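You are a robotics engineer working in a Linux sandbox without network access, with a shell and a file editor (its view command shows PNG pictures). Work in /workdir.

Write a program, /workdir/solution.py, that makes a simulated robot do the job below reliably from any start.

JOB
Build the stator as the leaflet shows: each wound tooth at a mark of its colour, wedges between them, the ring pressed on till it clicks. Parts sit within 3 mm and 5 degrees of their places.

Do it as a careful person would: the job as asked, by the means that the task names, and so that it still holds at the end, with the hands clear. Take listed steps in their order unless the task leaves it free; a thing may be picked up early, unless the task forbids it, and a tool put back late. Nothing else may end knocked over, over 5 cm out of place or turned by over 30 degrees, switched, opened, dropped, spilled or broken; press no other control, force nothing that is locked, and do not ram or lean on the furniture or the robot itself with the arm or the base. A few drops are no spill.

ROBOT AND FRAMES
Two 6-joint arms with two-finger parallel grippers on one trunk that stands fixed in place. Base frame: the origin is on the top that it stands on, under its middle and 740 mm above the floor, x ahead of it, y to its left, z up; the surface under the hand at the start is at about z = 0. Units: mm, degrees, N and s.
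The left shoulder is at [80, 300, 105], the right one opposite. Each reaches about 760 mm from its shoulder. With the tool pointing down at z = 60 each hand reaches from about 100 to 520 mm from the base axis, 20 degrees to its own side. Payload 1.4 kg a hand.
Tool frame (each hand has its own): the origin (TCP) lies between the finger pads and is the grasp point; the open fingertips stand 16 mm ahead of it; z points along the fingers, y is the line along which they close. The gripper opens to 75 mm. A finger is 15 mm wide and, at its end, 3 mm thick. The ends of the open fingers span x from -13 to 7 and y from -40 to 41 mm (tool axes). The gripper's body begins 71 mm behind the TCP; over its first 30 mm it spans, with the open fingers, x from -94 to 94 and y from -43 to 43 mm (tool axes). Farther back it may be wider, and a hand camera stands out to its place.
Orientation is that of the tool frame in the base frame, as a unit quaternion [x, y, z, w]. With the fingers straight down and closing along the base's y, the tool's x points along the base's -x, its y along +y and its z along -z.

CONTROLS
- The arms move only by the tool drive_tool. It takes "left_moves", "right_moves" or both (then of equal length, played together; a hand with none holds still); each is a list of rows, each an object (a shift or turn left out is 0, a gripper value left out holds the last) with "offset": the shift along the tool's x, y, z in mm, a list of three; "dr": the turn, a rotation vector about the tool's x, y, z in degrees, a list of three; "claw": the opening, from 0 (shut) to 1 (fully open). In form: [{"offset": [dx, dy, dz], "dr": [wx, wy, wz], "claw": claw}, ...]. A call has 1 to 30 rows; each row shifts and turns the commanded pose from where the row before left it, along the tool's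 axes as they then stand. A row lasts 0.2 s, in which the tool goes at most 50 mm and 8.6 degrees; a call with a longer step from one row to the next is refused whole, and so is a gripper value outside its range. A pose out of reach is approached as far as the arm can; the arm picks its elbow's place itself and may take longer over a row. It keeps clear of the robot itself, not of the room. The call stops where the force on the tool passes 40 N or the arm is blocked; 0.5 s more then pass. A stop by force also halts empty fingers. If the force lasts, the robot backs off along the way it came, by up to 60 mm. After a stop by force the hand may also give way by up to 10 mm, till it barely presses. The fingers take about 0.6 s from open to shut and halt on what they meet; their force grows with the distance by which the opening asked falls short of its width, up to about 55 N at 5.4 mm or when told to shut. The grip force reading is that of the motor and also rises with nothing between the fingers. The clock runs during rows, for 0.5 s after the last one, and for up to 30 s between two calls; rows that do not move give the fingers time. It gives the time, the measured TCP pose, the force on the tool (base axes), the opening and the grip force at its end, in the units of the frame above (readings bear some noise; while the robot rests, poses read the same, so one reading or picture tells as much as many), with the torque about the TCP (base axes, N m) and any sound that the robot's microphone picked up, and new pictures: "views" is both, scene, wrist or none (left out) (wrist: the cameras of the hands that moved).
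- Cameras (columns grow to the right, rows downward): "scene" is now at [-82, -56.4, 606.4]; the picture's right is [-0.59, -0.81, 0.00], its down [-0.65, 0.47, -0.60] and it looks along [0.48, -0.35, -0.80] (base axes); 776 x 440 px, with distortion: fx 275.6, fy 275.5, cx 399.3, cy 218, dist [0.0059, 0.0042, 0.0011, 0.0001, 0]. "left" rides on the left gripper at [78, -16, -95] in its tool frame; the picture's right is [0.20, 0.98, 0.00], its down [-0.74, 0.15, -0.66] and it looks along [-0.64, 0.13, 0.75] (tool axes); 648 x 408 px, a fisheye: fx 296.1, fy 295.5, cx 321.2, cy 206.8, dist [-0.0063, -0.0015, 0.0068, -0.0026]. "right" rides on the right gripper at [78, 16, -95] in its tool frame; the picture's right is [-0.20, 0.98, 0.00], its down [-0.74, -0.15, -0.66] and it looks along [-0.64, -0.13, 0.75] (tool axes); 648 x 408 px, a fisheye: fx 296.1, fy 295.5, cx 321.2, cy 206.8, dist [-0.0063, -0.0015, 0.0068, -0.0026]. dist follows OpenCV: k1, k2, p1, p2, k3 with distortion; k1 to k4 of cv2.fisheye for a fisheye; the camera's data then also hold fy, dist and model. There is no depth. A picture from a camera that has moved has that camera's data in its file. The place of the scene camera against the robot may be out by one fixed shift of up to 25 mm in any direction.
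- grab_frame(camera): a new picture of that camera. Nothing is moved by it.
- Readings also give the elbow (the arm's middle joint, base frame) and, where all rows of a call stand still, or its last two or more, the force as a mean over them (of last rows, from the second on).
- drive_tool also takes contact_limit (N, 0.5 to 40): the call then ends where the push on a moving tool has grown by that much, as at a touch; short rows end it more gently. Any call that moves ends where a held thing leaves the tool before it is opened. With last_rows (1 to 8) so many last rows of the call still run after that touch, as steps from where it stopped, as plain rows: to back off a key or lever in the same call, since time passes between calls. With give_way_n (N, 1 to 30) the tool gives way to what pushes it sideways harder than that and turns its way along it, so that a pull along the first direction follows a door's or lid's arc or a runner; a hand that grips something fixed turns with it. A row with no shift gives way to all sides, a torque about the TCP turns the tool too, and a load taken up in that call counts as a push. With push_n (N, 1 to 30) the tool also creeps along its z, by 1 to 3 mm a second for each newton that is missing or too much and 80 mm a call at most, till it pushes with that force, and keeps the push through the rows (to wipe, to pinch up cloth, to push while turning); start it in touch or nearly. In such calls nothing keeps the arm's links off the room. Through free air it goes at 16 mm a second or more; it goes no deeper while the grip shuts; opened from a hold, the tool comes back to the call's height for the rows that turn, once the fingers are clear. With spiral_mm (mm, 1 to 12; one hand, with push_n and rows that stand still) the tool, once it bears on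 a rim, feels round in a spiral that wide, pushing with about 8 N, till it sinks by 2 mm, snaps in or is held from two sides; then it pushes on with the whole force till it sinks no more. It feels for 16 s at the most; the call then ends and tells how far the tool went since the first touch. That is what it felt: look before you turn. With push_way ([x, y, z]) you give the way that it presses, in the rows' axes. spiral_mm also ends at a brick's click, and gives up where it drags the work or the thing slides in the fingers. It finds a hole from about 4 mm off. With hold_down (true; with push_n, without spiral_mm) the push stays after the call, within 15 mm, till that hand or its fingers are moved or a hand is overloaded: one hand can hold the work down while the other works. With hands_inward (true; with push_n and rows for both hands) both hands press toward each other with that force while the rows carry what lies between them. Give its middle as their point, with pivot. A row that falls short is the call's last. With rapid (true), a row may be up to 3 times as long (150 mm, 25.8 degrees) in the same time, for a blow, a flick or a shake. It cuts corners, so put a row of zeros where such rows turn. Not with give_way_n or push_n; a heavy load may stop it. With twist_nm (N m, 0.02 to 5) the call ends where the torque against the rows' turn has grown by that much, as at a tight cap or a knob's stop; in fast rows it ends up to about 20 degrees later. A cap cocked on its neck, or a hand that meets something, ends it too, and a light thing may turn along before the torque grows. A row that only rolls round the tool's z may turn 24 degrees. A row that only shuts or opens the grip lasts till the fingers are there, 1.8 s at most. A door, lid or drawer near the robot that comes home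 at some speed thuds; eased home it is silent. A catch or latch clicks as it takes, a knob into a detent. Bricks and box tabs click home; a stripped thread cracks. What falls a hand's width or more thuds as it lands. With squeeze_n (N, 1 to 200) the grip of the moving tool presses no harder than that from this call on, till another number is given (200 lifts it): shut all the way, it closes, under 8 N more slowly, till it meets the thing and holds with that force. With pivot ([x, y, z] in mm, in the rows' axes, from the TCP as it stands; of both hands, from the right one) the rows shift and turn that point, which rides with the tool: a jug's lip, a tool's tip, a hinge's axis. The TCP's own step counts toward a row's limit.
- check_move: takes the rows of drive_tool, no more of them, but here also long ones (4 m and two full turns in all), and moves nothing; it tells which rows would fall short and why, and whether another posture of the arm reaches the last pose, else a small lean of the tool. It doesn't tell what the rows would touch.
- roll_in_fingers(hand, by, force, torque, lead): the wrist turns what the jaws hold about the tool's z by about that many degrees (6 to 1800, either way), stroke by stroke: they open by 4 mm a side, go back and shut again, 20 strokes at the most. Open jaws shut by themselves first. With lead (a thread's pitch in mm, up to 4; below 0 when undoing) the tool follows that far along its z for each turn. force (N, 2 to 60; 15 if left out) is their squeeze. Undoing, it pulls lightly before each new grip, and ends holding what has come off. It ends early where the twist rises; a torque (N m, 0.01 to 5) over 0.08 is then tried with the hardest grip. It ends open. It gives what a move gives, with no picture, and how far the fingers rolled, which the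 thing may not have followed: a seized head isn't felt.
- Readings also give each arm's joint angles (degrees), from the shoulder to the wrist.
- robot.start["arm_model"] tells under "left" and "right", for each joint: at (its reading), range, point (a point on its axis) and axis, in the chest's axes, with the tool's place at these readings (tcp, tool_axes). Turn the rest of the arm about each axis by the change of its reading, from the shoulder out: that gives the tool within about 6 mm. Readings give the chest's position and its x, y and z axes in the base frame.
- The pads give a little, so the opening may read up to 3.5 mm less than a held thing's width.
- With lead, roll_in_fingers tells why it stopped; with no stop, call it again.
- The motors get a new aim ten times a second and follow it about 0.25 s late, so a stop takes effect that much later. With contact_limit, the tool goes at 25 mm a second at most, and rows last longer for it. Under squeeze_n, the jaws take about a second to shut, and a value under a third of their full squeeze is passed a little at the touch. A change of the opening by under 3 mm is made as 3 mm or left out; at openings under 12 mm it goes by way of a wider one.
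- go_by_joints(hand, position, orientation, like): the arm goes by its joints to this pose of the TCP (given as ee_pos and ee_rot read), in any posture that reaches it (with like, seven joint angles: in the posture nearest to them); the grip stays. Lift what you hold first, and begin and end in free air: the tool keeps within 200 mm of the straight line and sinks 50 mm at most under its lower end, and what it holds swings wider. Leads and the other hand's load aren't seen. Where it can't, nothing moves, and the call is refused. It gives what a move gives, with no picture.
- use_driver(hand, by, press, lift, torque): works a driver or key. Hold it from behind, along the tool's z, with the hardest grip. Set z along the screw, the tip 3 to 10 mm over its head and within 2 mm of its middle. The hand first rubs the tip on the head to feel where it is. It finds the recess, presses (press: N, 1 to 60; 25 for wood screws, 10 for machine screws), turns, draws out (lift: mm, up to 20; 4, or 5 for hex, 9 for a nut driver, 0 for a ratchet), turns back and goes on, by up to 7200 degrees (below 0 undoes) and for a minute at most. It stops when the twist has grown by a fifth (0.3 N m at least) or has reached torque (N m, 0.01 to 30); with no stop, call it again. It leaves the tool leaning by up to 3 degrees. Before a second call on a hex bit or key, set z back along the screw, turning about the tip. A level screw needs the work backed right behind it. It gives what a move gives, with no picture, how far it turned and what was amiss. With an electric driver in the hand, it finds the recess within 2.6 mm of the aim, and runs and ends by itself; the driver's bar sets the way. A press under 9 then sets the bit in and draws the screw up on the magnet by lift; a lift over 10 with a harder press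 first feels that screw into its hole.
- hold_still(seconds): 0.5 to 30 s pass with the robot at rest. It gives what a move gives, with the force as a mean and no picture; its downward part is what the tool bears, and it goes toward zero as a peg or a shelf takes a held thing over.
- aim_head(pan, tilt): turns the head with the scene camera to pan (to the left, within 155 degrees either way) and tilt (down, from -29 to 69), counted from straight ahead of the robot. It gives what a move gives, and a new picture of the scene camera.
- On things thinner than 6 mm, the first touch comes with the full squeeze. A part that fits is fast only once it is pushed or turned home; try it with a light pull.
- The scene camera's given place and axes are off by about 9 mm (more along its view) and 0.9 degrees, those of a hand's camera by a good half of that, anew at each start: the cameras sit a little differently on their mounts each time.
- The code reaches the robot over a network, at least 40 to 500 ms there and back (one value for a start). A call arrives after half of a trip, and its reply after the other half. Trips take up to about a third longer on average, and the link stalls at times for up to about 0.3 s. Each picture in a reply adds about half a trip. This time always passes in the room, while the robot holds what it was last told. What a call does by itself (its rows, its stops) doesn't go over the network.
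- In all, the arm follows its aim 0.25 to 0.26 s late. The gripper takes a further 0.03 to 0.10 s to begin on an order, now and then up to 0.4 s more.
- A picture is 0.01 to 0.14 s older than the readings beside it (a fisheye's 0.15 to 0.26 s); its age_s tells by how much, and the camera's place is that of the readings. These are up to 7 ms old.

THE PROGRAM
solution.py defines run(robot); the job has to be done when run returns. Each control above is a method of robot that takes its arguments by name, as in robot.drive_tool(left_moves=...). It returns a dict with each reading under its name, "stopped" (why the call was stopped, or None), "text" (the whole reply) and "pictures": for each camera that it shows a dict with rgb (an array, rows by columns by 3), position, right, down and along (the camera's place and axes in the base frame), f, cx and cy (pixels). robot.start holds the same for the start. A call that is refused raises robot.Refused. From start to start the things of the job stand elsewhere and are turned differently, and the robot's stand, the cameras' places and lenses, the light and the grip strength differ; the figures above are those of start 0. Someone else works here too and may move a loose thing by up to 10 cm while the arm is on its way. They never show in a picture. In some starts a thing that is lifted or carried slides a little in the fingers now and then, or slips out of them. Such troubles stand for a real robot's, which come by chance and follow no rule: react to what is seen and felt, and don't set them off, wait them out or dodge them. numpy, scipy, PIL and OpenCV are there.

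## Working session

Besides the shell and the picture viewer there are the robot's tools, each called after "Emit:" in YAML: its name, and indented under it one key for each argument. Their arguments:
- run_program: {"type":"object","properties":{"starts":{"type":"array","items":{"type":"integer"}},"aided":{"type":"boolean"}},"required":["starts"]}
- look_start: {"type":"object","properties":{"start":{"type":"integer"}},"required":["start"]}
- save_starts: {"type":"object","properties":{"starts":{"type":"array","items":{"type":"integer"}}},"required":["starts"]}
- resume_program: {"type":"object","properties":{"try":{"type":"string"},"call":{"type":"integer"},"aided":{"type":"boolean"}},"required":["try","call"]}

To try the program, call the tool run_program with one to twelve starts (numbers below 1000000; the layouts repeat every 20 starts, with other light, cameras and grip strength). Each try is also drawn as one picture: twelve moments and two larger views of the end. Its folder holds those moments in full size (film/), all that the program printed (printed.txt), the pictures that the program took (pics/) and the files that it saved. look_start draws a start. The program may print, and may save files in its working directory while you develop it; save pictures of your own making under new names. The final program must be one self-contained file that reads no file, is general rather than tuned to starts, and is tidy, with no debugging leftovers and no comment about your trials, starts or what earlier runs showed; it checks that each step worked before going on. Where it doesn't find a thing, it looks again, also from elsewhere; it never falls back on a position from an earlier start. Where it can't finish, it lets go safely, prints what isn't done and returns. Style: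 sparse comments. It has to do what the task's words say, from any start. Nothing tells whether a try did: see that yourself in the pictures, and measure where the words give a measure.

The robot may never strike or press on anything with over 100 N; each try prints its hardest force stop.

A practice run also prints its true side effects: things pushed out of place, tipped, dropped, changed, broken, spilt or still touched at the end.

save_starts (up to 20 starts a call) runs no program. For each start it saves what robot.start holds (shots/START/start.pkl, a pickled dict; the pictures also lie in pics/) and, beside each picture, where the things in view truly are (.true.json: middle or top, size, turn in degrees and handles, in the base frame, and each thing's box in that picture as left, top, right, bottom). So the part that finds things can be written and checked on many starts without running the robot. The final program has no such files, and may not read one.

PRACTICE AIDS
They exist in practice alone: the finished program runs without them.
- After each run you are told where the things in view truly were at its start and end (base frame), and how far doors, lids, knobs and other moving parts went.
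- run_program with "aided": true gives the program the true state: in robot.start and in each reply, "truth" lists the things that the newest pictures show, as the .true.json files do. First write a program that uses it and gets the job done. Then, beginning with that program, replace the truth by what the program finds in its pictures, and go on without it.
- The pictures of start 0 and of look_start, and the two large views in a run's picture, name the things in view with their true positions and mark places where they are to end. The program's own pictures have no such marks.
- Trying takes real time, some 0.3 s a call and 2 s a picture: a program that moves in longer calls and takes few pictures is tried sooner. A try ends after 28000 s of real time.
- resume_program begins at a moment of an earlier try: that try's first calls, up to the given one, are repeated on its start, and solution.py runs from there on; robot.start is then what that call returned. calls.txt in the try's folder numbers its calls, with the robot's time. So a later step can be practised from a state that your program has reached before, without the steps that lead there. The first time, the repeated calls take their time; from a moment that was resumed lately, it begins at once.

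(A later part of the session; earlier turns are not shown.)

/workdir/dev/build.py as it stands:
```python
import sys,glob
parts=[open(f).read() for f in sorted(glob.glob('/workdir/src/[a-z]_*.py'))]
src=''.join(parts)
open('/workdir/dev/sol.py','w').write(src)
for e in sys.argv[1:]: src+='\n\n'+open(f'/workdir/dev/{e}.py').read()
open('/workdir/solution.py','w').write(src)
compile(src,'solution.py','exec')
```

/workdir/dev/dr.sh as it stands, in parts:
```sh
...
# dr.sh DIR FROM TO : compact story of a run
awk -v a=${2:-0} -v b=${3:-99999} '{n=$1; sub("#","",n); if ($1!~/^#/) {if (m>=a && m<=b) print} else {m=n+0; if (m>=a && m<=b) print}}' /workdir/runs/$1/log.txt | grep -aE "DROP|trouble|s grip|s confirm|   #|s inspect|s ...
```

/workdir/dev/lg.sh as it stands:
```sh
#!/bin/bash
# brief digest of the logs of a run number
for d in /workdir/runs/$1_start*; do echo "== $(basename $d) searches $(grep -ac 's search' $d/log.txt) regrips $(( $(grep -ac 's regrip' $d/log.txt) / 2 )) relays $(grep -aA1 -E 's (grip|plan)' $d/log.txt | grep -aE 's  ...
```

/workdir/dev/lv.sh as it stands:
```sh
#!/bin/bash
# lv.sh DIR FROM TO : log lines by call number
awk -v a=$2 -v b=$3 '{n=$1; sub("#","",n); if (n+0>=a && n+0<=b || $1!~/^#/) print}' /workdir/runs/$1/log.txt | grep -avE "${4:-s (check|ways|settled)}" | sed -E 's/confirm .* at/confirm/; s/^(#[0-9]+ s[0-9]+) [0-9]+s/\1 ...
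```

```bash
cd /workdir; python dev/build.py dbg
```

```text
(no output)
```

Emit:
run_program:
  starts: [165,186,187,188,192,194,195,197,199,189,190,203]
  aided: true

```text
start 165: the program ran to its end; ended at 812 s after 655 calls; force stops 0; side effects: none; picture: runs/051_start165/film.png
truly, at the start (base frame, mm): red wound tooth middle [410.0, -19.0, 34.0], turned 72.0 degrees; yellow wound tooth middle [91.0, 18.0, 34.0], turned 36.0 degrees; blue wound tooth middle [360.0, 28.0, 34.0], turned 14.0 degrees; red wound tooth middle [125.0, -112.0, 34.0], turned 68.0 degrees; yellow wound tooth middle [179.0, 55.0, 34.0], turned 34.0 degrees; blue wound tooth middle [177.0, 134.0, 34.0], turned 46.0 degrees; red wound tooth middle [231.0, -108.0, 34.0], turned 64.0 degrees; yellow wound tooth middle [250.0, 31.0, 34.0], turned -136.0 degrees; blue wound tooth middle [303.0, -177.0, 34.0], turned 56.0 degrees; cream spacer wedge middle [364.0, -463.0, 45.0], turned -11.0 degrees; cream spacer wedge middle [415.0, -473.0, 45.0], turned -11.0 degrees; cream spacer wedge middle [466.0, -483.0, 45.0], turned -11.0 degrees; cream spacer wedge middle [372.0, -424.0, 45.0], turned -11.0 degrees; cream spacer wedge middle [423.0, -434.0, 45.0], turned -11.0 degrees; cream spacer wedge middle [474.0, -444.0, 45.0], turned -11.0 degrees; cream spacer wedge middle [380.0, -384.0, 45.0], turned -11.0 degrees
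truly, at the end (base frame, mm): red wound tooth middle [394.0, -186.0, 42.0], turned -135.0 degrees; yellow wound tooth middle [430.0, -203.0, 42.0], turned -95.0 degrees; blue wound tooth middle [377.0, -150.0, 42.0], turned -175.0 degrees; red wound tooth middle [491.0, -160.0, 42.0], turned -15.0 degrees; yellow wound tooth middle [488.0, -120.0, 42.0], turned 25.0 degrees; blue wound tooth middle [468.0, -193.0, 42.0], turned -55.0 degrees; red wound tooth middle [419.0, -88.0, 42.0], turned 105.0 degrees; yellow wound tooth middle [387.0, -112.0, 42.0], turned 145.0 degrees; blue wound tooth middle [460.0, -92.0, 42.0], turned 66.0 degrees; cream spacer wedge middle [379.0, -130.0, 47.0], turned 165.0 degrees; cream spacer wedge middle [476.0, -104.0, 47.0], turned 46.0 degrees; cream spacer wedge middle [449.0, -202.0, 47.0], turned -75.0 degrees; cream spacer wedge middle [384.0, -169.0, 47.0], turned -155.0 degrees; cream spacer wedge middle [482.0, -177.0, 47.0], turned -35.0 degrees; cream spacer wedge middle [493.0, -140.0, 47.0], turned 5.0 degrees; cream spacer wedge middle [440.0, -89.0, 47.0], turned 86.0 degrees

start 186: the program ran to its end; ended at 1179 s after 833 calls; force stops 1, the hardest at 40 N; side effects: none; picture: runs/051_start186/film.png
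truly, at the start (base frame, mm): red wound tooth middle [460.0, 77.0, 34.0], turned 168.0 degrees; yellow wound tooth middle [248.0, 325.0, 34.0], turned -16.0 degrees; blue wound tooth middle [432.0, 192.0, 34.0], turned -5.0 degrees; red wound tooth middle [232.0, 241.0, 34.0], turned -46.0 degrees; yellow wound tooth middle [349.0, 305.0, 34.0], turned 17.0 degrees; blue wound tooth middle [437.0, 267.0, 34.0], turned -26.0 degrees; red wound tooth middle [251.0, 84.0, 34.0], turned -28.0 degrees; yellow wound tooth middle [306.0, 240.0, 34.0], turned -153.0 degrees; blue wound tooth middle [393.0, 98.0, 34.0], turned -35.0 degrees; cream spacer wedge middle [151.0, -180.0, 45.0], turned -78.0 degrees; cream spacer wedge middle [162.0, -231.0, 45.0], turned -78.0 degrees; cream spacer wedge middle [173.0, -282.0, 45.0], turned -78.0 degrees; cream spacer wedge middle [191.0, -172.0, 45.0], turned -78.0 degrees; cream spacer wedge middle [201.0, -223.0, 45.0], turned -78.0 degrees; cream spacer wedge middle [212.0, -274.0, 45.0], turned -78.0 degrees; cream spacer wedge middle [230.0, -164.0, 45.0], turned -78.0 degrees
truly, at the end (base frame, mm): red wound tooth middle [296.0, -60.0, 42.0], turned -179.0 degrees; yellow wound tooth middle [345.0, -3.0, 42.0], turned 100.0 degrees; blue wound tooth middle [410.0, -40.0, 42.0], turned 20.0 degrees; red wound tooth middle [385.0, -9.0, 42.0], turned 61.0 degrees; yellow wound tooth middle [410.0, -81.0, 42.0], turned -20.0 degrees; blue wound tooth middle [345.0, -117.0, 42.0], turned -100.0 degrees; red wound tooth middle [384.0, -111.0, 42.0], turned -59.0 degrees; yellow wound tooth middle [311.0, -97.0, 42.0], turned -140.0 degrees; blue wound tooth middle [310.0, -22.0, 42.0], turned 141.0 degrees; cream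 spacer wedge middle [412.0, -61.0, 47.0], turned 0.0 degrees; cream spacer wedge middle [326.0, -10.0, 47.0], turned 120.0 degrees; cream spacer wedge middle [301.0, -41.0, 47.0], turned 161.0 degrees; cream spacer wedge middle [365.0, -117.0, 47.0], turned -80.0 degrees; cream spacer wedge middle [365.0, -3.0, 47.0], turned 81.0 degrees; cream spacer wedge middle [398.0, -97.0, 47.0], turned -41.0 degrees; cream spacer wedge middle [327.0, -108.0, 47.0], turned -120.0 degrees

start 187: the program ran to its end; ended at 641 s after 525 calls; force stops 0; side effects: none; picture: runs/051_start187/film.png
truly, at the start (base frame, mm): red wound tooth middle [273.0, 352.0, 34.0], turned -117.0 degrees; yellow wound tooth middle [192.0, 467.0, 34.0], turned 0.0 degrees; blue wound tooth middle [422.0, 486.0, 34.0], turned -9.0 degrees; red wound tooth middle [214.0, 531.0, 34.0], turned -13.0 degrees; yellow wound tooth middle [351.0, 626.0, 34.0], turned -4.0 degrees; blue wound tooth middle [478.0, 612.0, 34.0], turned -9.0 degrees; red wound tooth middle [151.0, 405.0, 34.0], turned 22.0 degrees; yellow wound tooth middle [319.0, 502.0, 34.0], turned 6.0 degrees; blue wound tooth middle [325.0, 428.0, 34.0], turned 24.0 degrees; cream spacer wedge middle [97.0, 43.0, 45.0], turned -58.0 degrees; cream spacer wedge middle [125.0, -2.0, 45.0], turned -58.0 degrees; cream spacer wedge middle [152.0, -46.0, 45.0], turned -58.0 degrees; cream spacer wedge middle [131.0, 64.0, 45.0], turned -58.0 degrees; cream spacer wedge middle [159.0, 20.0, 45.0], turned -58.0 degrees; cream spacer wedge middle [186.0, -24.0, 45.0], turned -58.0 degrees; cream spacer wedge middle [165.0, 85.0, 45.0], turned -58.0 degrees
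truly, at the end (base frame, mm): red wound tooth middle [297.0, 240.0, 42.0], turned 179.0 degrees; yellow wound tooth middle [310.0, 202.0, 42.0], turned -140.0 degrees; blue wound tooth middle [345.0, 182.0, 42.0], turned -100.0 degrees; red wound tooth middle [384.0, 189.0, 42.0], turned -60.0 degrees; yellow wound tooth middle [410.0, 220.0, 42.0], turned -20.0 degrees; blue wound tooth middle [310.0, 278.0, 42.0], turned 140.0 degrees; red wound tooth middle [384.0, 291.0, 42.0], turned 60.0 degrees; yellow wound tooth middle [345.0, 298.0, 42.0], turned 101.0 degrees; blue wound tooth middle [410.0, 260.0, 42.0], turned 19.0 degrees; cream spacer wedge middle [398.0, 276.0, 47.0], turned 40.0 degrees; cream spacer wedge middle [364.0, 183.0, 47.0], turned -80.0 degrees; cream spacer wedge middle [327.0, 290.0, 47.0], turned 121.0 degrees; cream spacer wedge middle [412.0, 240.0, 47.0], turned -1.0 degrees; cream spacer wedge middle [326.0, 190.0, 47.0], turned -120.0 degrees; cream spacer wedge middle [365.0, 298.0, 47.0], turned 80.0 degrees; cream spacer wedge middle [399.0, 203.0, 47.0], turned -40.0 degrees

start 188: the program ran to its end; ended at 692 s after 551 calls; force stops 0; side effects: none; picture: runs/051_start188/film.png
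truly, at the start (base frame, mm): red wound tooth middle [305.0, 256.0, 34.0], turned -23.0 degrees; blue wound tooth middle [419.0, 291.0, 34.0], turned 5.0 degrees; red wound tooth middle [266.0, 443.0, 34.0], turned 23.0 degrees; yellow wound tooth middle [348.0, 475.0, 34.0], turned -10.0 degrees; blue wound tooth middle [412.0, 407.0, 34.0], turned 24.0 degrees; red wound tooth middle [177.0, 216.0, 34.0], turned 38.0 degrees; yellow wound tooth middle [268.0, 368.0, 34.0], turned 8.0 degrees; blue wound tooth middle [329.0, 347.0, 34.0], turned -11.0 degrees; cream spacer wedge middle [103.0, 36.0, 45.0], turned -83.0 degrees; cream spacer wedge middle [109.0, -16.0, 45.0], turned -83.0 degrees; cream spacer wedge middle [115.0, -68.0, 45.0], turned -83.0 degrees; cream spacer wedge middle [142.0, 40.0, 45.0], turned -83.0 degrees; cream spacer wedge middle [148.0, -11.0, 45.0], turned -83.0 degrees; cream spacer wedge middle [154.0, -63.0, 45.0], turned -83.0 degrees; cream spacer wedge middle [182.0, 45.0, 45.0], turned -83.0 degrees; cream spacer wedge middle [188.0, -7.0, 45.0], turned -83.0 degrees
truly, at the end (base frame, mm): red wound tooth middle [296.0, 140.0, 42.0], turned -180.0 degrees; yellow wound tooth middle [345.0, 198.0, 42.0], turned 100.0 degrees; blue wound tooth middle [310.0, 177.0, 42.0], turned 140.0 degrees; red wound tooth middle [385.0, 90.0, 42.0], turned -64.0 degrees; yellow wound tooth middle [309.0, 103.0, 42.0], turned -139.0 degrees; blue wound tooth middle [410.0, 160.0, 42.0], turned 20.0 degrees; red wound tooth middle [384.0, 191.0, 42.0], turned 60.0 degrees; yellow wound tooth middle [411.0, 120.0, 42.0], turned -21.0 degrees; blue wound tooth middle [344.0, 82.0, 42.0], turned -96.0 degrees; cream spacer wedge middle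 [365.0, 196.0, 47.0], turned 80.0 degrees; cream spacer wedge middle [300.0, 120.0, 47.0], turned -160.0 degrees; cream spacer wedge middle [400.0, 104.0, 47.0], turned -41.0 degrees; cream spacer wedge middle [327.0, 188.0, 47.0], turned 120.0 degrees; cream spacer wedge middle [325.0, 90.0, 47.0], turned -119.0 degrees; cream spacer wedge middle [365.0, 84.0, 47.0], turned -80.0 degrees; cream spacer wedge middle [300.0, 159.0, 47.0], turned 160.0 degrees

start 192: the program ran to its end; ended at 854 s after 662 calls; force stops 0; side effects: none; picture: runs/051_start192/film.png
truly, at the start (base frame, mm): red wound tooth middle [405.0, 362.0, 34.0], turned 13.0 degrees; yellow wound tooth middle [131.0, 481.0, 34.0], turned 6.0 degrees; blue wound tooth middle [393.0, 495.0, 34.0], turned 7.0 degrees; red wound tooth middle [197.0, 477.0, 34.0], turned 13.0 degrees; yellow wound tooth middle [206.0, 569.0, 34.0], turned -13.0 degrees; blue wound tooth middle [392.0, 568.0, 34.0], turned 2.0 degrees; red wound tooth middle [212.0, 406.0, 34.0], turned 31.0 degrees; yellow wound tooth middle [320.0, 532.0, 34.0], turned -20.0 degrees; blue wound tooth middle [280.0, 442.0, 34.0], turned -35.0 degrees; cream spacer wedge middle [88.0, 87.0, 45.0], turned -72.0 degrees; cream spacer wedge middle [104.0, 38.0, 45.0], turned -72.0 degrees; cream spacer wedge middle [120.0, -12.0, 45.0], turned -72.0 degrees; cream spacer wedge middle [126.0, 99.0, 45.0], turned -72.0 degrees; cream spacer wedge middle [142.0, 50.0, 45.0], turned -72.0 degrees; cream spacer wedge middle [158.0, 0.0, 45.0], turned -72.0 degrees; cream spacer wedge middle [164.0, 112.0, 45.0], turned -72.0 degrees
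truly, at the end (base frame, mm): red wound tooth middle [296.0, 240.0, 42.0], turned -179.0 degrees; yellow wound tooth middle [410.0, 220.0, 42.0], turned -20.0 degrees; blue wound tooth middle [310.0, 278.0, 42.0], turned 140.0 degrees; red wound tooth middle [384.0, 190.0, 42.0], turned -61.0 degrees; yellow wound tooth middle [345.0, 297.0, 42.0], turned 100.0 degrees; blue wound tooth middle [410.0, 260.0, 42.0], turned 20.0 degrees; red wound tooth middle [385.0, 291.0, 42.0], turned 60.0 degrees; yellow wound tooth middle [310.0, 202.0, 42.0], turned -140.0 degrees; blue wound tooth middle [345.0, 182.0, 42.0], turned -100.0 degrees; cream spacer wedge middle [326.0, 290.0, 47.0], turned 120.0 degrees; cream spacer wedge middle [325.0, 190.0, 47.0], turned -120.0 degrees; cream spacer wedge middle [398.0, 204.0, 47.0], turned -41.0 degrees; cream spacer wedge middle [301.0, 261.0, 47.0], turned 160.0 degrees; cream spacer wedge middle [365.0, 295.0, 47.0], turned 80.0 degrees; cream spacer wedge middle [366.0, 183.0, 47.0], turned -81.0 degrees; cream spacer wedge middle [302.0, 221.0, 47.0], turned -159.0 degrees

start 194: the program ran to its end; ended at 841 s after 622 calls; force stops 0; side effects: none; picture: runs/051_start194/film.png
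truly, at the start (base frame, mm): red wound tooth middle [397.0, 10.0, 34.0], turned 67.0 degrees; yellow wound tooth middle [53.0, -94.0, 34.0], turned 49.0 degrees; blue wound tooth middle [297.0, 82.0, 34.0], turned 38.0 degrees; red wound tooth middle [222.0, -188.0, 34.0], turned 93.0 degrees; yellow wound tooth middle [186.0, -30.0, 34.0], turned 26.0 degrees; blue wound tooth middle [192.0, 95.0, 34.0], turned 69.0 degrees; red wound tooth middle [312.0, -116.0, 34.0], turned -169.0 degrees; yellow wound tooth middle [243.0, 37.0, 34.0], turned 1.0 degrees; blue wound tooth middle [259.0, -57.0, 34.0], turned 64.0 degrees; cream spacer wedge middle [354.0, -360.0, 45.0], turned -18.0 degrees; cream spacer wedge middle [404.0, -375.0, 45.0], turned -18.0 degrees; cream spacer wedge middle [453.0, -391.0, 45.0], turned -18.0 degrees; cream spacer wedge middle [366.0, -322.0, 45.0], turned -18.0 degrees; cream spacer wedge middle [416.0, -337.0, 45.0], turned -18.0 degrees; cream spacer wedge middle [465.0, -353.0, 45.0], turned -18.0 degrees; cream spacer wedge middle [378.0, -284.0, 45.0], turned -18.0 degrees
truly, at the end (base frame, mm): red wound tooth middle [393.0, -186.0, 42.0], turned -135.0 degrees; yellow wound tooth middle [386.0, -112.0, 42.0], turned 144.0 degrees; blue wound tooth middle [468.0, -193.0, 42.0], turned -53.0 degrees; red wound tooth middle [419.0, -89.0, 42.0], turned 101.0 degrees; yellow wound tooth middle [487.0, -119.0, 42.0], turned 21.0 degrees; blue wound tooth middle [376.0, -150.0, 42.0], turned -175.0 degrees; red wound tooth middle [491.0, -161.0, 42.0], turned -11.0 degrees; yellow wound tooth middle [430.0, -204.0, 42.0], turned -95.0 degrees; blue wound tooth middle [460.0, -92.0, 42.0], turned 63.0 degrees; cream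 spacer wedge middle [382.0, -169.0, 47.0], turned -155.0 degrees; cream spacer wedge middle [483.0, -140.0, 48.0], turned 3.0 degrees; cream spacer wedge middle [482.0, -179.0, 47.0], turned -33.0 degrees; cream spacer wedge middle [380.0, -131.0, 47.0], turned 164.0 degrees; cream spacer wedge middle [477.0, -102.0, 47.0], turned 41.0 degrees; cream spacer wedge middle [400.0, -97.0, 47.0], turned 123.0 degrees; cream spacer wedge middle [450.0, -202.0, 47.0], turned -74.0 degrees

start 195: the program ran to its end; ended at 697 s after 560 calls; force stops 0; side effects: none; picture: runs/051_start195/film.png
truly, at the start (base frame, mm): red wound tooth middle [415.0, 327.0, 34.0], turned 1.0 degrees; yellow wound tooth middle [335.0, 545.0, 34.0], turned -161.0 degrees; blue wound tooth middle [407.0, 383.0, 34.0], turned -7.0 degrees; red wound tooth middle [274.0, 420.0, 34.0], turned 17.0 degrees; yellow wound tooth middle [350.0, 482.0, 34.0], turned -11.0 degrees; blue wound tooth middle [414.0, 464.0, 34.0], turned 3.0 degrees; red wound tooth middle [266.0, 350.0, 34.0], turned 44.0 degrees; yellow wound tooth middle [336.0, 410.0, 34.0], turned 3.0 degrees; blue wound tooth middle [253.0, 220.0, 34.0], turned -20.0 degrees; cream spacer wedge middle [192.0, -61.0, 45.0], turned -109.0 degrees; cream spacer wedge middle [175.0, -110.0, 45.0], turned -109.0 degrees; cream spacer wedge middle [158.0, -160.0, 45.0], turned -109.0 degrees; cream spacer wedge middle [230.0, -74.0, 45.0], turned -109.0 degrees; cream spacer wedge middle [213.0, -123.0, 45.0], turned -109.0 degrees; cream spacer wedge middle [196.0, -173.0, 45.0], turned -109.0 degrees; cream spacer wedge middle [268.0, -87.0, 45.0], turned -109.0 degrees
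truly, at the end (base frame, mm): red wound tooth middle [296.0, 140.0, 42.0], turned 180.0 degrees; yellow wound tooth middle [345.0, 198.0, 42.0], turned 100.0 degrees; blue wound tooth middle [344.0, 82.0, 42.0], turned -100.0 degrees; red wound tooth middle [384.0, 89.0, 42.0], turned -60.0 degrees; yellow wound tooth middle [410.0, 120.0, 42.0], turned -19.0 degrees; blue wound tooth middle [410.0, 160.0, 42.0], turned 20.0 degrees; red wound tooth middle [384.0, 190.0, 42.0], turned 60.0 degrees; yellow wound tooth middle [311.0, 103.0, 42.0], turned -140.0 degrees; blue wound tooth middle [310.0, 177.0, 42.0], turned 139.0 degrees; cream spacer wedge middle [301.0, 160.0, 47.0], turned 159.0 degrees; cream spacer wedge middle [365.0, 84.0, 47.0], turned -81.0 degrees; cream spacer wedge middle [411.0, 140.0, 47.0], turned 0.0 degrees; cream spacer wedge middle [301.0, 120.0, 47.0], turned -160.0 degrees; cream spacer wedge middle [399.0, 103.0, 47.0], turned -40.0 degrees; cream spacer wedge middle [326.0, 90.0, 47.0], turned -120.0 degrees; cream spacer wedge middle [365.0, 195.0, 47.0], turned 81.0 degrees

start 197: the program ran to its end; ended at 867 s after 738 calls; force stops 0; side effects: none; picture: runs/051_start197/film.png
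truly, at the start (base frame, mm): red wound tooth middle [431.0, 224.0, 34.0], turned 3.0 degrees; blue wound tooth middle [431.0, 299.0, 34.0], turned 80.0 degrees; red wound tooth middle [193.0, 282.0, 34.0], turned -33.0 degrees; yellow wound tooth middle [260.0, 360.0, 34.0], turned -3.0 degrees; blue wound tooth middle [429.0, 408.0, 34.0], turned 7.0 degrees; red wound tooth middle [214.0, 152.0, 34.0], turned -75.0 degrees; yellow wound tooth middle [267.0, 285.0, 34.0], turned -24.0 degrees; blue wound tooth middle [342.0, 192.0, 34.0], turned -27.0 degrees; cream spacer wedge middle [94.0, -71.0, 45.0], turned -64.0 degrees; cream spacer wedge middle [117.0, -118.0, 45.0], turned -64.0 degrees; cream spacer wedge middle [140.0, -164.0, 45.0], turned -64.0 degrees; cream spacer wedge middle [129.0, -53.0, 45.0], turned -64.0 degrees; cream spacer wedge middle [153.0, -100.0, 45.0], turned -64.0 degrees; cream spacer wedge middle [176.0, -146.0, 45.0], turned -64.0 degrees; cream spacer wedge middle [165.0, -35.0, 45.0], turned -64.0 degrees; cream spacer wedge middle [188.0, -82.0, 45.0], turned -64.0 degrees
truly, at the end (base frame, mm): red wound tooth middle [296.0, 40.0, 42.0], turned 179.0 degrees; yellow wound tooth middle [410.0, 19.0, 42.0], turned -20.0 degrees; blue wound tooth middle [410.0, 61.0, 42.0], turned 20.0 degrees; red wound tooth middle [384.0, -11.0, 42.0], turned -60.0 degrees; yellow wound tooth middle [310.0, 2.0, 42.0], turned -140.0 degrees; blue wound tooth middle [345.0, -18.0, 42.0], turned -101.0 degrees; red wound tooth middle [384.0, 91.0, 42.0], turned 59.0 degrees; yellow wound tooth middle [344.0, 98.0, 42.0], turned 99.0 degrees; blue wound tooth middle [310.0, 78.0, 42.0], turned 140.0 degrees; cream spacer wedge middle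 [326.0, 89.0, 47.0], turned 120.0 degrees; cream spacer wedge middle [365.0, 97.0, 47.0], turned 79.0 degrees; cream spacer wedge middle [365.0, -18.0, 48.0], turned -80.0 degrees; cream spacer wedge middle [302.0, 59.0, 47.0], turned 160.0 degrees; cream spacer wedge middle [399.0, 78.0, 47.0], turned 39.0 degrees; cream spacer wedge middle [399.0, 3.0, 47.0], turned -40.0 degrees; cream spacer wedge middle [326.0, -10.0, 47.0], turned -120.0 degrees

start 199: the program ran to its end; ended at 801 s after 651 calls; force stops 0; side effects: none; picture: runs/051_start199/film.png
truly, at the start (base frame, mm): red wound tooth middle [311.0, 64.0, 34.0], turned 14.0 degrees; yellow wound tooth middle [167.0, 198.0, 34.0], turned 6.0 degrees; blue wound tooth middle [465.0, 227.0, 34.0], turned 38.0 degrees; red wound tooth middle [246.0, 216.0, 34.0], turned 15.0 degrees; yellow wound tooth middle [393.0, 218.0, 34.0], turned 2.0 degrees; blue wound tooth middle [439.0, 302.0, 34.0], turned 146.0 degrees; red wound tooth middle [133.0, 37.0, 34.0], turned -9.0 degrees; yellow wound tooth middle [426.0, 132.0, 34.0], turned -46.0 degrees; blue wound tooth middle [391.0, 66.0, 34.0], turned -15.0 degrees; cream spacer wedge middle [163.0, -181.0, 45.0], turned -74.0 degrees; cream spacer wedge middle [177.0, -231.0, 45.0], turned -74.0 degrees; cream spacer wedge middle [192.0, -280.0, 45.0], turned -74.0 degrees; cream spacer wedge middle [201.0, -169.0, 45.0], turned -74.0 degrees; cream spacer wedge middle [216.0, -219.0, 45.0], turned -74.0 degrees; cream spacer wedge middle [230.0, -269.0, 45.0], turned -74.0 degrees; cream spacer wedge middle [239.0, -158.0, 45.0], turned -74.0 degrees
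truly, at the end (base frame, mm): red wound tooth middle [385.0, -9.0, 42.0], turned 60.0 degrees; yellow wound tooth middle [345.0, -3.0, 42.0], turned 100.0 degrees; blue wound tooth middle [311.0, -23.0, 42.0], turned 140.0 degrees; red wound tooth middle [296.0, -60.0, 42.0], turned -180.0 degrees; yellow wound tooth middle [311.0, -97.0, 42.0], turned -140.0 degrees; blue wound tooth middle [410.0, -40.0, 42.0], turned 20.0 degrees; red wound tooth middle [384.0, -111.0, 42.0], turned -59.0 degrees; yellow wound tooth middle [410.0, -81.0, 42.0], turned -19.0 degrees; blue wound tooth middle [345.0, -118.0, 42.0], turned -100.0 degrees; cream spacer wedge middle [327.0, -11.0, 47.0], turned 120.0 degrees; cream spacer wedge middle [399.0, -97.0, 47.0], turned -39.0 degrees; cream spacer wedge middle [301.0, -40.0, 47.0], turned 160.0 degrees; cream spacer wedge middle [326.0, -111.0, 47.0], turned -121.0 degrees; cream spacer wedge middle [301.0, -80.0, 47.0], turned -160.0 degrees; cream spacer wedge middle [412.0, -59.0, 47.0], turned 0.0 degrees; cream spacer wedge middle [365.0, -118.0, 47.0], turned -81.0 degrees

start 189: the program ran to its end; ended at 2775 s after 1579 calls; force stops 1, the hardest at 88 N; side effects: none; picture: runs/051_start189/film.png
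truly, at the start (base frame, mm): red wound tooth middle [464.0, 248.0, 34.0], turned -18.0 degrees; yellow wound tooth middle [166.0, 438.0, 34.0], turned 47.0 degrees; blue wound tooth middle [410.0, 405.0, 34.0], turned 13.0 degrees; red wound tooth middle [150.0, 331.0, 34.0], turned 15.0 degrees; yellow wound tooth middle [329.0, 519.0, 34.0], turned 8.0 degrees; blue wound tooth middle [450.0, 487.0, 34.0], turned -9.0 degrees; red wound tooth middle [261.0, 314.0, 34.0], turned -23.0 degrees; yellow wound tooth middle [293.0, 417.0, 34.0], turned -68.0 degrees; blue wound tooth middle [447.0, 345.0, 34.0], turned 12.0 degrees; cream spacer wedge middle [189.0, -37.0, 45.0], turned -116.0 degrees; cream spacer wedge middle [167.0, -84.0, 45.0], turned -116.0 degrees; cream spacer wedge middle [144.0, -131.0, 45.0], turned -116.0 degrees; cream spacer wedge middle [225.0, -54.0, 45.0], turned -116.0 degrees; cream spacer wedge middle [203.0, -101.0, 45.0], turned -116.0 degrees; cream spacer wedge middle [181.0, -148.0, 45.0], turned -116.0 degrees; cream spacer wedge middle [261.0, -72.0, 45.0], turned -116.0 degrees
truly, at the end (base frame, mm): red wound tooth middle [383.0, 191.0, 42.0], turned 56.0 degrees; yellow wound tooth middle [344.0, 198.0, 42.0], turned 99.0 degrees; blue wound tooth middle [344.0, 82.0, 42.0], turned -99.0 degrees; red wound tooth middle [384.0, 89.0, 42.0], turned -59.0 degrees; yellow wound tooth middle [410.0, 119.0, 42.0], turned -19.0 degrees; blue wound tooth middle [309.0, 178.0, 42.0], turned 140.0 degrees; red wound tooth middle [297.0, 140.0, 42.0], turned 180.0 degrees; yellow wound tooth middle [310.0, 102.0, 42.0], turned -140.0 degrees; blue wound tooth middle [410.0, 159.0, 42.0], turned 24.0 degrees; cream spacer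 wedge middle [301.0, 159.0, 47.0], turned 159.0 degrees; cream spacer wedge middle [364.0, 84.0, 47.0], turned -80.0 degrees; cream spacer wedge middle [399.0, 102.0, 47.0], turned -40.0 degrees; cream spacer wedge middle [301.0, 120.0, 47.0], turned -160.0 degrees; cream spacer wedge middle [386.0, 165.0, 78.0], turned 42.0 degrees; cream spacer wedge middle [414.0, 139.0, 47.0], turned 3.0 degrees; cream spacer wedge middle [326.0, 91.0, 47.0], turned -120.0 degrees
Not done: 1 x wedge to set, 1 x ring to set, the ring to press home; no way to bring a wedge to its place.

start 190: the program ran to its end; ended at 1044 s after 652 calls; force stops 0; side effects: none; picture: runs/051_start190/film.png
truly, at the start (base frame, mm): red wound tooth middle [436.0, 280.0, 34.0], turned -4.0 degrees; yellow wound tooth middle [153.0, 446.0, 34.0], turned 22.0 degrees; blue wound tooth middle [462.0, 358.0, 34.0], turned 35.0 degrees; red wound tooth middle [161.0, 310.0, 34.0], turned -105.0 degrees; yellow wound tooth middle [320.0, 512.0, 34.0], turned -49.0 degrees; blue wound tooth middle [464.0, 510.0, 34.0], turned -13.0 degrees; red wound tooth middle [293.0, 254.0, 34.0], turned -4.0 degrees; yellow wound tooth middle [277.0, 436.0, 34.0], turned -29.0 degrees; blue wound tooth middle [378.0, 379.0, 34.0], turned 115.0 degrees; cream spacer wedge middle [104.0, 14.0, 45.0], turned -86.0 degrees; cream spacer wedge middle [107.0, -38.0, 45.0], turned -86.0 degrees; cream spacer wedge middle [111.0, -90.0, 45.0], turned -86.0 degrees; cream spacer wedge middle [144.0, 17.0, 45.0], turned -86.0 degrees; cream spacer wedge middle [147.0, -35.0, 45.0], turned -86.0 degrees; cream spacer wedge middle [151.0, -87.0, 45.0], turned -86.0 degrees; cream spacer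 wedge middle [183.0, 20.0, 45.0], turned -86.0 degrees
truly, at the end (base frame, mm): red wound tooth middle [384.0, 89.0, 42.0], turned -59.0 degrees; yellow wound tooth middle [345.0, 198.0, 42.0], turned 100.0 degrees; blue wound tooth middle [410.0, 160.0, 42.0], turned 19.0 degrees; red wound tooth middle [384.0, 191.0, 42.0], turned 60.0 degrees; yellow wound tooth middle [409.0, 120.0, 42.0], turned -19.0 degrees; blue wound tooth middle [344.0, 82.0, 42.0], turned -100.0 degrees; red wound tooth middle [297.0, 140.0, 42.0], turned -180.0 degrees; yellow wound tooth middle [310.0, 102.0, 42.0], turned -140.0 degrees; blue wound tooth middle [310.0, 178.0, 42.0], turned 141.0 degrees; cream spacer wedge middle [364.0, 196.0, 47.0], turned 80.0 degrees; cream spacer wedge middle [302.0, 159.0, 47.0], turned 160.0 degrees; cream spacer wedge middle [400.0, 178.0, 47.0], turned 39.0 degrees; cream spacer wedge middle [326.0, 190.0, 47.0], turned 121.0 degrees; cream spacer wedge middle [326.0, 90.0, 47.0], turned -120.0 degrees; cream spacer wedge middle [365.0, 84.0, 47.0], turned -80.0 degrees; cream spacer wedge middle [301.0, 120.0, 47.0], turned -160.0 degrees

start 203: the program ran to its end; ended at 967 s after 1375 calls; force stops 0; side effects: none; picture: runs/051_start203/film.png
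truly, at the start (base frame, mm): red wound tooth middle [433.0, -125.0, 34.0], turned -168.0 degrees; yellow wound tooth middle [121.0, -13.0, 34.0], turned 17.0 degrees; blue wound tooth middle [416.0, 13.0, 34.0], turned -14.0 degrees; red wound tooth middle [240.0, 9.0, 34.0], turned -6.0 degrees; yellow wound tooth middle [353.0, 112.0, 34.0], turned -21.0 degrees; blue wound tooth middle [280.0, 125.0, 34.0], turned 18.0 degrees; red wound tooth middle [125.0, -195.0, 34.0], turned 156.0 degrees; yellow wound tooth middle [254.0, -91.0, 34.0], turned -97.0 degrees; blue wound tooth middle [240.0, -163.0, 34.0], turned 35.0 degrees; cream spacer wedge middle [133.0, -447.0, 45.0], turned -62.0 degrees; cream spacer wedge middle [158.0, -493.0, 45.0], turned -62.0 degrees; cream spacer wedge middle [182.0, -539.0, 45.0], turned -62.0 degrees; cream spacer wedge middle [169.0, -428.0, 45.0], turned -62.0 degrees; cream spacer wedge middle [193.0, -474.0, 45.0], turned -62.0 degrees; cream spacer wedge middle [218.0, -520.0, 45.0], turned -62.0 degrees; cream spacer wedge middle [204.0, -410.0, 45.0], turned -62.0 degrees
truly, at the end (base frame, mm): red wound tooth middle [297.0, -260.0, 42.0], turned 180.0 degrees; yellow wound tooth middle [310.0, -298.0, 42.0], turned -141.0 degrees; blue wound tooth middle [345.0, -317.0, 42.0], turned -100.0 degrees; red wound tooth middle [384.0, -311.0, 42.0], turned -60.0 degrees; yellow wound tooth middle [345.0, -202.0, 42.0], turned 100.0 degrees; blue wound tooth middle [410.0, -240.0, 42.0], turned 20.0 degrees; red wound tooth middle [384.0, -209.0, 42.0], turned 59.0 degrees; yellow wound tooth middle [410.0, -281.0, 42.0], turned -19.0 degrees; blue wound tooth middle [310.0, -222.0, 42.0], turned 140.0 degrees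; cream spacer wedge middle [365.0, -203.0, 47.0], turned 79.0 degrees; cream spacer wedge middle [302.0, -280.0, 47.0], turned -161.0 degrees; cream spacer wedge middle [399.0, -297.0, 47.0], turned -40.0 degrees; cream spacer wedge middle [326.0, -210.0, 47.0], turned 120.0 degrees; cream spacer wedge middle [327.0, -308.0, 47.0], turned -120.0 degrees; cream spacer wedge middle [412.0, -260.0, 47.0], turned 1.0 degrees; cream spacer wedge middle [303.0, -241.0, 47.0], turned 160.0 degrees
```

```bash
cd /workdir; bash dev/lg.sh 051 170 7 | grep -av "#2[0-9] \(right\|left\)" | grep -av "first touch" | sed -E 's/ hand out of reach, approached as far as the arm can//; s/; the commanded pose.*//; s/ tooth min.* wedge/ wedge/'
```

```text
== 051_start165 searches 0 regrips 10 relays 1 press 8
#655 s104 end filled [3, 3, 3, 9, 1] clicked True t 812  wedge min [-1.3 -1.2 0.0 -0.1 0.0] max [1.4 0.6 0.0 
== 051_start186 searches 0 regrips 9 relays 0 press 8
== 051_start187 searches 0 regrips 2 relays 1 press 8
#525 s96 end filled [3, 3, 3, 9, 1] clicked True t 641  wedge min [-1.3 -1.0 0.0 -1.0 0.0] max [1.5 0.2 0.0 1
== 051_start188 searches 0 regrips 4 relays 0 press 8
#551 s95 end filled [3, 3, 3, 9, 1] clicked True t 691  wedge min [-2.0 -0.8 0.0 -1.0 0.0] max [1.1 1.3 0.0 1
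== 051_start189 searches 208 regrips 6 relays 4 
   #227 stopped in row 5 (left hand): the held thing left the tool
#228 s19 trouble the yellow tooth has slipped out @[303.3 527.5 143.2]
   #554 left: row 1 (row 1: joint 4 at its end (1 is at the shoulder); short by 10.0 mm and 1.0 degrees)
#630 s89 trouble the wedge cannot be made out in the fingers @[354.5 194.4 140.4]
   #688 left: row 1 (row 1: joint 4 at its end (1 is at the shoulder); short by 23.0 mm and 4.0 degrees)
#708 s102 trouble the wedge is not in its place @[380.9 188.5 137.9]
#714 s105 trouble the wedge is not where it was @[122.9 -126.8 105.8]
== 051_start190 searches 4 regrips 5 relays 4 press 12
   #90 heard: thud | stopped in row 10 (left hand): the held thing left the tool
#91 s11 trouble the red tooth has slipped out @[271.4 327.6 148.1]
   #202 stopped in row 6 (left hand): the held thing left the tool
#203 s31 trouble the yellow tooth has slipped out @[171.4 479.5 147.6]
   #301 stopped in row 5 (left hand): the held thing left the tool
#302 s52 trouble the blue tooth has slipped out @[455.8 364.2 144.7]
== 051_start192 searches 3 regrips 1 relays 3 press 8
   #117 stopped in row 5 (left hand): the held thing left the tool
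#118 s19 trouble the yellow tooth has slipped out @[219.4 567.2 145.7]
   #162 heard: thud | stopped in row 5 (left hand): the held thing left the tool
#163 s28 trouble the yellow tooth has slipped out @[334.2 437.3 136.2]
#170 s32 trouble the yellow tooth is not where it was @[342.0 419.7 105.8]
#178 s36 trouble the yellow tooth is not where it was @[344.9 419.3 104.8]
== 051_start194 searches 0 regrips 3 relays 1 press 8
   #220 stopped in row 5 (right hand): the held thing left the tool
#221 s38 trouble the blue tooth has slipped out @[270.0 -59.1 145.3]
#622 s110 end filled [3, 3, 3, 9, 1] clicked True t 841  wedge min [-8.6 -0.6 0.0 -4.1 0.0] max [3.2 0.7 1.
== 051_start195 searches 0 regrips 3 relays 0 press 8
#560 s96 end filled [3, 3, 3, 9, 1] clicked True t 697  wedge min [-1.4 -0.4 0.0 -0.9 0.0] max [0.2 0.3 0.0 1
== 051_start197 searches 0 regrips 5 relays 1 press 8
#738 s98 end filled [3, 3, 3, 9, 1] clicked True t 867  wedge min [-1.3 -0.3 0.0 -1.1 0.0] max [1.5 0.6 1.0 
== 051_start199 searches 0 regrips 5 relays 0 press 8
#651 s107 end filled [3, 3, 3, 9, 1] clicked True t 800  wedge min [-0.7 -0.3 0.0 -0.8 0.0] max [1.2 1.4 0.0 1
== 051_start203 searches 0 regrips 5 relays 3 press 8
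#206 s14 trouble a finger has landed on the red tooth @[114.2 -201.1 62.3]
   #926 stopped in row 5 (right hand): the held thing left the tool
#927 s39 trouble the blue tooth has slipped out @[406.6 3.2 129.4]
   #959 right: row 1 (row 1: joint 4 at its end (1 is at the shoulder); short by 9.0 mm and 1.0 degrees)
```

```bash
cd /workdir; bash dev/lv.sh 051_start189 610 712 | cut -c1-130 | sed -E 's/; the commanded.*//'; grep -a -B4 -A2 "force" runs/051_start189/log.txt | cut -c1-220 | head -20
```

```text
#610 s84 plan wedge [197.4 -100.5] left w8 cost 3.0 roll -39 tilt 1 -> seat 20
#614 s84 grip w 8.6 off [0.4 -1.4 0.0]
#617 s85 held 0.69 dhold [7.5 -0.8 6.1 -5.9 -2.9 -1.2]
#617 s86 sight 0.69 dhold [7.5 -0.8 6.1 -5.9 -2.9 -1.2] H 0.97 dH [3.6 0.8 -1.5]
#620 s87 sight 0.70 dhold [0.1 -0.1 0.3 -0.0 -0.4 0.3] H 0.96 dH [0.5 2.8 -1.7]
#625 s87 down depth 3.2 of 44.7 nose [14.7 -1.3] rot [-0.9 0.2 -0.2] F [-0.1 1.1 10.4]
#626 s87 down depth 4.7 of 44.7 nose [2.8 -2.8] rot [-0.9 -0.6 0.4] F [-2.0 2.0 8.2]
#627 s87 down depth 10.5 of 44.7 nose [-16.2 -1.1] rot [-1.2 3.2 -0.5] F [0.3 -0.1 13.5]
#629 s88 held 0.18 dhold [4.7 3.8 -8.0 3.5 -12.0 1.0]
#630 s89 trouble the wedge cannot be made out in the fingers @[354.5 194.4 140.4]
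#632 s89 stand [168.0 113.0] 0.00 6.77
#634 s90 held 0.19 dhold [4.4 3.8 -8.3 4.5 -12.2 2.3]
#640 s91 survey wed[165.7 117.6]L rin[432.2 -147.2] wed[179.3 -6.9] rack [193.1 -90.9]
#642 s91 plan wedge [179.3 -6.9] left w8 cost 5.0 roll 38 tilt 10 -> seat 60
#644 s92 inspect -1.00
#650 s92 plan wedge [165.7 117.6] left w8 cost 41.5 roll 90 tilt 37 -> seat -20
#652 s93 inspect 0.77 [175.6 102.9 10.1] yaw 128 tilt 90 up [-1.0 0.0] moved 18 TRUE [168.0 107.0 12.0] 90
#655 s93 plan wedge [175.6 102.9] left w8 cost 53.4 roll 85 tilt 36 -> seat -20
#657 s94 inspect 0.70 [179.0 106.4 12.9] yaw -38 tilt 89 up [-1.0 -0.0] moved 6 TRUE [168.0 107.0 12.0] 90
#661 s94 plan wedge [179.0 106.4] left w8 cost 42.3 roll 85 tilt 38 -> seat -20
#663 s95 closer 0.71 0.61 [5.7 4.7 2.0 2.7]
#666 s95 grip w 8.8 off [-4.5 5.3 0.9]
#669 s96 sight 0.62 dhold [0.7 -4.9 -0.6 1.1 0.3 -1.9] H 0.60 dH [1.8 1.1 -0.6]
#676 s97 held 0.80 dhold [-0.1 2.4 9.1 4.8 0.1 177.7]
#676 s98 sight 0.80 dhold [-0.1 2.4 9.1 4.8 0.1 177.7] H 0.54 dH [0.3 1.0 -0.7]
#684 s98 down depth 10.2 of 21.2 nose [-1.3 -1.6] rot [-19.0 -22.1 0.3] F [3.3 -0.5 0.3]
#685 s98 down depth 19.4 of 21.2 nose [0.1 -2.0] rot [-18.4 -20.7 0.9] F [-0.9 -1.7 -1.1]
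#686 s98 down depth 20.2 of 21.2 nose [-1.5 -2.9] rot [-18.4 -20.6 0.5] F [-0.7 -0.3 1.5]
   #688 left hand out of reach, approached as far as the arm can: row 1 (row 1: joint 4 at its end (1 is at the shoulder); short b
#689 s98 jump [-0.8 34.8 79.0 85.1 -36.1 28.6] [-0.1 -0.1 0.2 0.1 0.0 0.0]
#691 s99 confirm [-2.8 1.4 -0.0 -0.1 -0.0 -1.3] TRUE r -10.1 z 102.0 dyaw 0 tilt 24
#695 s99 down depth 20.7 of 21.2 nose [-1.6 -3.6] rot [-18.9 -21.1 0.9] F [-1.5 -1.1 0.4]
#695 s99 regrip 8.60 20.68
#702 s99 down depth 18.5 of 21.2 nose [0.4 -1.7] rot [-19.6 -21.3 1.3] F [2.4 -2.6 2.3]
#702 s99 regrip 8.60 18.52
#705 s100 confirm [1.9 2.2 -0.0 -0.1 0.0 -1.1] TRUE r 2.4 z 103.0 dyaw -1 tilt 30
#707 s101 confirm [0.0 -0.0 0.0 -0.0 0.0 -0.0] TRUE r 2.4 z 103.0 dyaw -1 tilt 30
#708 s102 trouble the wedge is not in its place @[380.9 188.5 137.9]
#710 s103 survey wed[479.7 239.1]L rin[431.3 -147.0] wed[178.3 -6.6] wed[117.7 -133.2] rack [191.9 -90.5]
#711 s103 plan wedge [117.7 -133.2] left w8 cost 3.0 roll 51 tilt 2 -> seat 20
#833 s126 1057s down depth 7.5 of 56.7 nose [21.2 3.9] rot [0.3 0.1 0.1] F [0.8 1.2 10.5]
#834 s126 1059s down depth 10.3 of 56.7 nose [13.8 0.5] rot [-0.5 -2.5 1.1] F [0.1 2.0 3.3]
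#835 s126 1061s down depth 20.6 of 56.7 nose [13.1 -4.5] rot [-0.8 -2.3 0.4] F [3.2 2.4 11.6]
#836 s126 1063s down depth 22.7 of 56.7 nose [12.9 -5.3] rot [-3.5 -3.9 0.1] F [1.2 3.5 20.6]
   #837 stopped in row 1 (left hand): the force on the tool passed its limit at 88 N (the readings are from after the stop); the commanded pose is now the measured one
#839 s127 1066s confirm 0.93 8 23 11 10 7 5 6 5 at [0.2 -0.4 0.0 0.0 0.0 -0.3] TRUE r -18.8 z 81.0 dyaw -4 tilt 30
#841 s128 1069s confirm 0.81 1 7 9 4 8 7 1 7 at [2.4 0.1 -0.0 -0.0 0.0 -0.0] TRUE r -18.8 z 81.0 dyaw -4 tilt 30
```

```bash
cd /workdir; grep -aE "confirm|plan wedge|regrip|pushed|s ring|plan ring|press" runs/051_start194/log.txt | tail -48 | sed -E 's/confirm [0-9.]+ /confirm /; s/plan wedge.*->//; s/ [0-9]+s / /' | uniq -f2 | grep -av "press [14] " | cut -c1-130
```

```text
#342 s59 confirm 97 85 17 25 42 30 28 23 at [-2.3 -0.3 -0.0 0.0 -0.0 -0.7] TRUE r -2.3 z 47.0 dyaw 0 tilt 0
#349 s59 regrip 23.20 49.42
#356 s59 regrip 23.20 46.03
#359 s60 confirm 100 100 41 28 28 26 23 33 at [-0.0 0.7 3.9 -0.9 0.0 0.9] TRUE r -1.3 z 47.0 dyaw 2 tilt 0
#361 s61 confirm 100 100 33 27 32 35 28 31 at [-1.2 -0.4 0.0 0.0 -0.0 0.9] TRUE r -1.3 z 47.0 dyaw 2 tilt 0
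#361 s61  seat 140
#379 s65 confirm 100 21 29 33 28 22 23 35 at [-0.2 0.0 0.0 -0.0 -0.0 -0.4]
#379 s65  seat 20
#399 s69 confirm 100 46 37 32 31 30 29 29 at [-2.3 -0.5 0.1 0.0 -0.0 0.8] TRUE r -1.4 z 47.0 dyaw 1 tilt 0
#407 s69 regrip 23.20 52.29
#409 s69 regrip 23.20 50.80
#412 s70 confirm 100 23 20 15 12 10 10 14 at [1.1 -0.6 0.0 0.0 0.0 0.0] TRUE r 1.6 z 47.0 dyaw 1 tilt 0
#412 s70  seat 180
#438 s74 confirm 94 39 22 20 18 19 17 17 at [-2.6 0.5 -0.0 -0.0 -0.0 -2.1] TRUE r -2.2 z 47.0 dyaw -2 tilt 0
#445 s74 regrip 23.50 52.79
#449 s74 regrip 23.50 50.20
#452 s75 confirm 100 96 23 19 17 16 15 14 at [0.8 0.4 0.0 -0.0 0.0 -1.5] TRUE r 0.7 z 47.0 dyaw -1 tilt 0
#452 s75  seat -100
#473 s79 confirm 87 85 10 9 8 10 7 7 at [-0.5 0.4 -0.0 -0.0 0.0 -0.4] TRUE r -0.1 z 47.0 dyaw 1 tilt 0
#473 s79  seat -60
#500 s83 confirm 100 99 94 22 19 21 21 25 at [1.4 0.3 0.0 -0.0 0.0 -0.4] TRUE r 1.4 z 47.0 dyaw 1 tilt 0
#500 s83  seat -20
#537 s89 confirm 100 26 25 34 37 25 23 21 at [-1.1 0.3 -0.0 -0.0 -0.0 -0.1]
#537 s89  seat -140
#557 s93 confirm 100 23 23 20 23 26 20 24 at [-0.8 0.5 0.0 -0.0 -0.0 -0.1] TRUE r -1.2 z 47.0 dyaw 1 tilt 0
#559 s94 confirm 96 98 34 31 29 23 21 21 at [-1.0 0.6 0.0 -0.0 0.0 -0.0] TRUE r -1.2 z 47.0 dyaw 1 tilt 0
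#561 s95 confirm 98 24 25 31 37 39 34 26 at [-1.0 0.2 0.0 -0.0 -0.0 -0.4]
#563 s96 confirm 94 91 32 32 32 29 28 26 at [1.3 0.3 -0.0 -0.0 0.0 -0.0] TRUE r 1.7 z 47.0 dyaw 1 tilt 0
#565 s97 confirm 84 83 32 34 22 21 18 16 at [-0.1 -0.1 0.0 0.0 0.0 0.2] TRUE r 0.2 z 47.0 dyaw 1 tilt 0
#567 s98 confirm 100 100 21 21 19 19 14 20 at [0.8 0.1 0.0 -0.0 0.0 -0.3] TRUE r 0.4 z 47.0 dyaw 1 tilt 0
#569 s99 confirm 97 21 21 31 24 27 20 19 at [1.4 -0.2 -0.0 0.0 0.0 -0.4] TRUE r 1.4 z 47.0 dyaw 1 tilt 0
#571 s100 confirm 100 100 27 31 28 26 23 22 at [-0.2 0.0 -0.0 0.0 0.0 -0.4]
#573 s101 confirm 81 95 27 25 21 18 25 15 at [-0.9 0.3 0.0 -0.0 -0.0 0.9] TRUE r -0.7 z 47.0 dyaw 1 tilt 0
#575 s102 confirm 98 92 17 5 12 11 7 13 at [0.7 -0.2 -0.0 0.0 0.0 0.5] TRUE r 0.4 z 47.0 dyaw 1 tilt 0
#575 s102 plan ring [731.6 -258.6] right w16 cost 22.7 roll -109 tilt 18 -> seat 0
#577 s103 plan ring [729.5 -267.5] right w16 cost 21.8 roll -108 tilt 18 -> seat 0
#602 s109 ring 0.62 0.89 at [-1.1 -0.1 -1.6 0.1 -0.4 -0.0] dH [2.6 3.4 -2.7]
#607 s110 ring 0.95 0.70 at [0.9 -0.5 0.2 0.3 -0.0 0.0] dH [1.0 -0.7 -0.1]
#616 s110 press 8 [0.3 0.9 0.8 -0.5 0.9 10.0] [1.6 -2.1 1.0 2.7 0.5 10.3] snap
```

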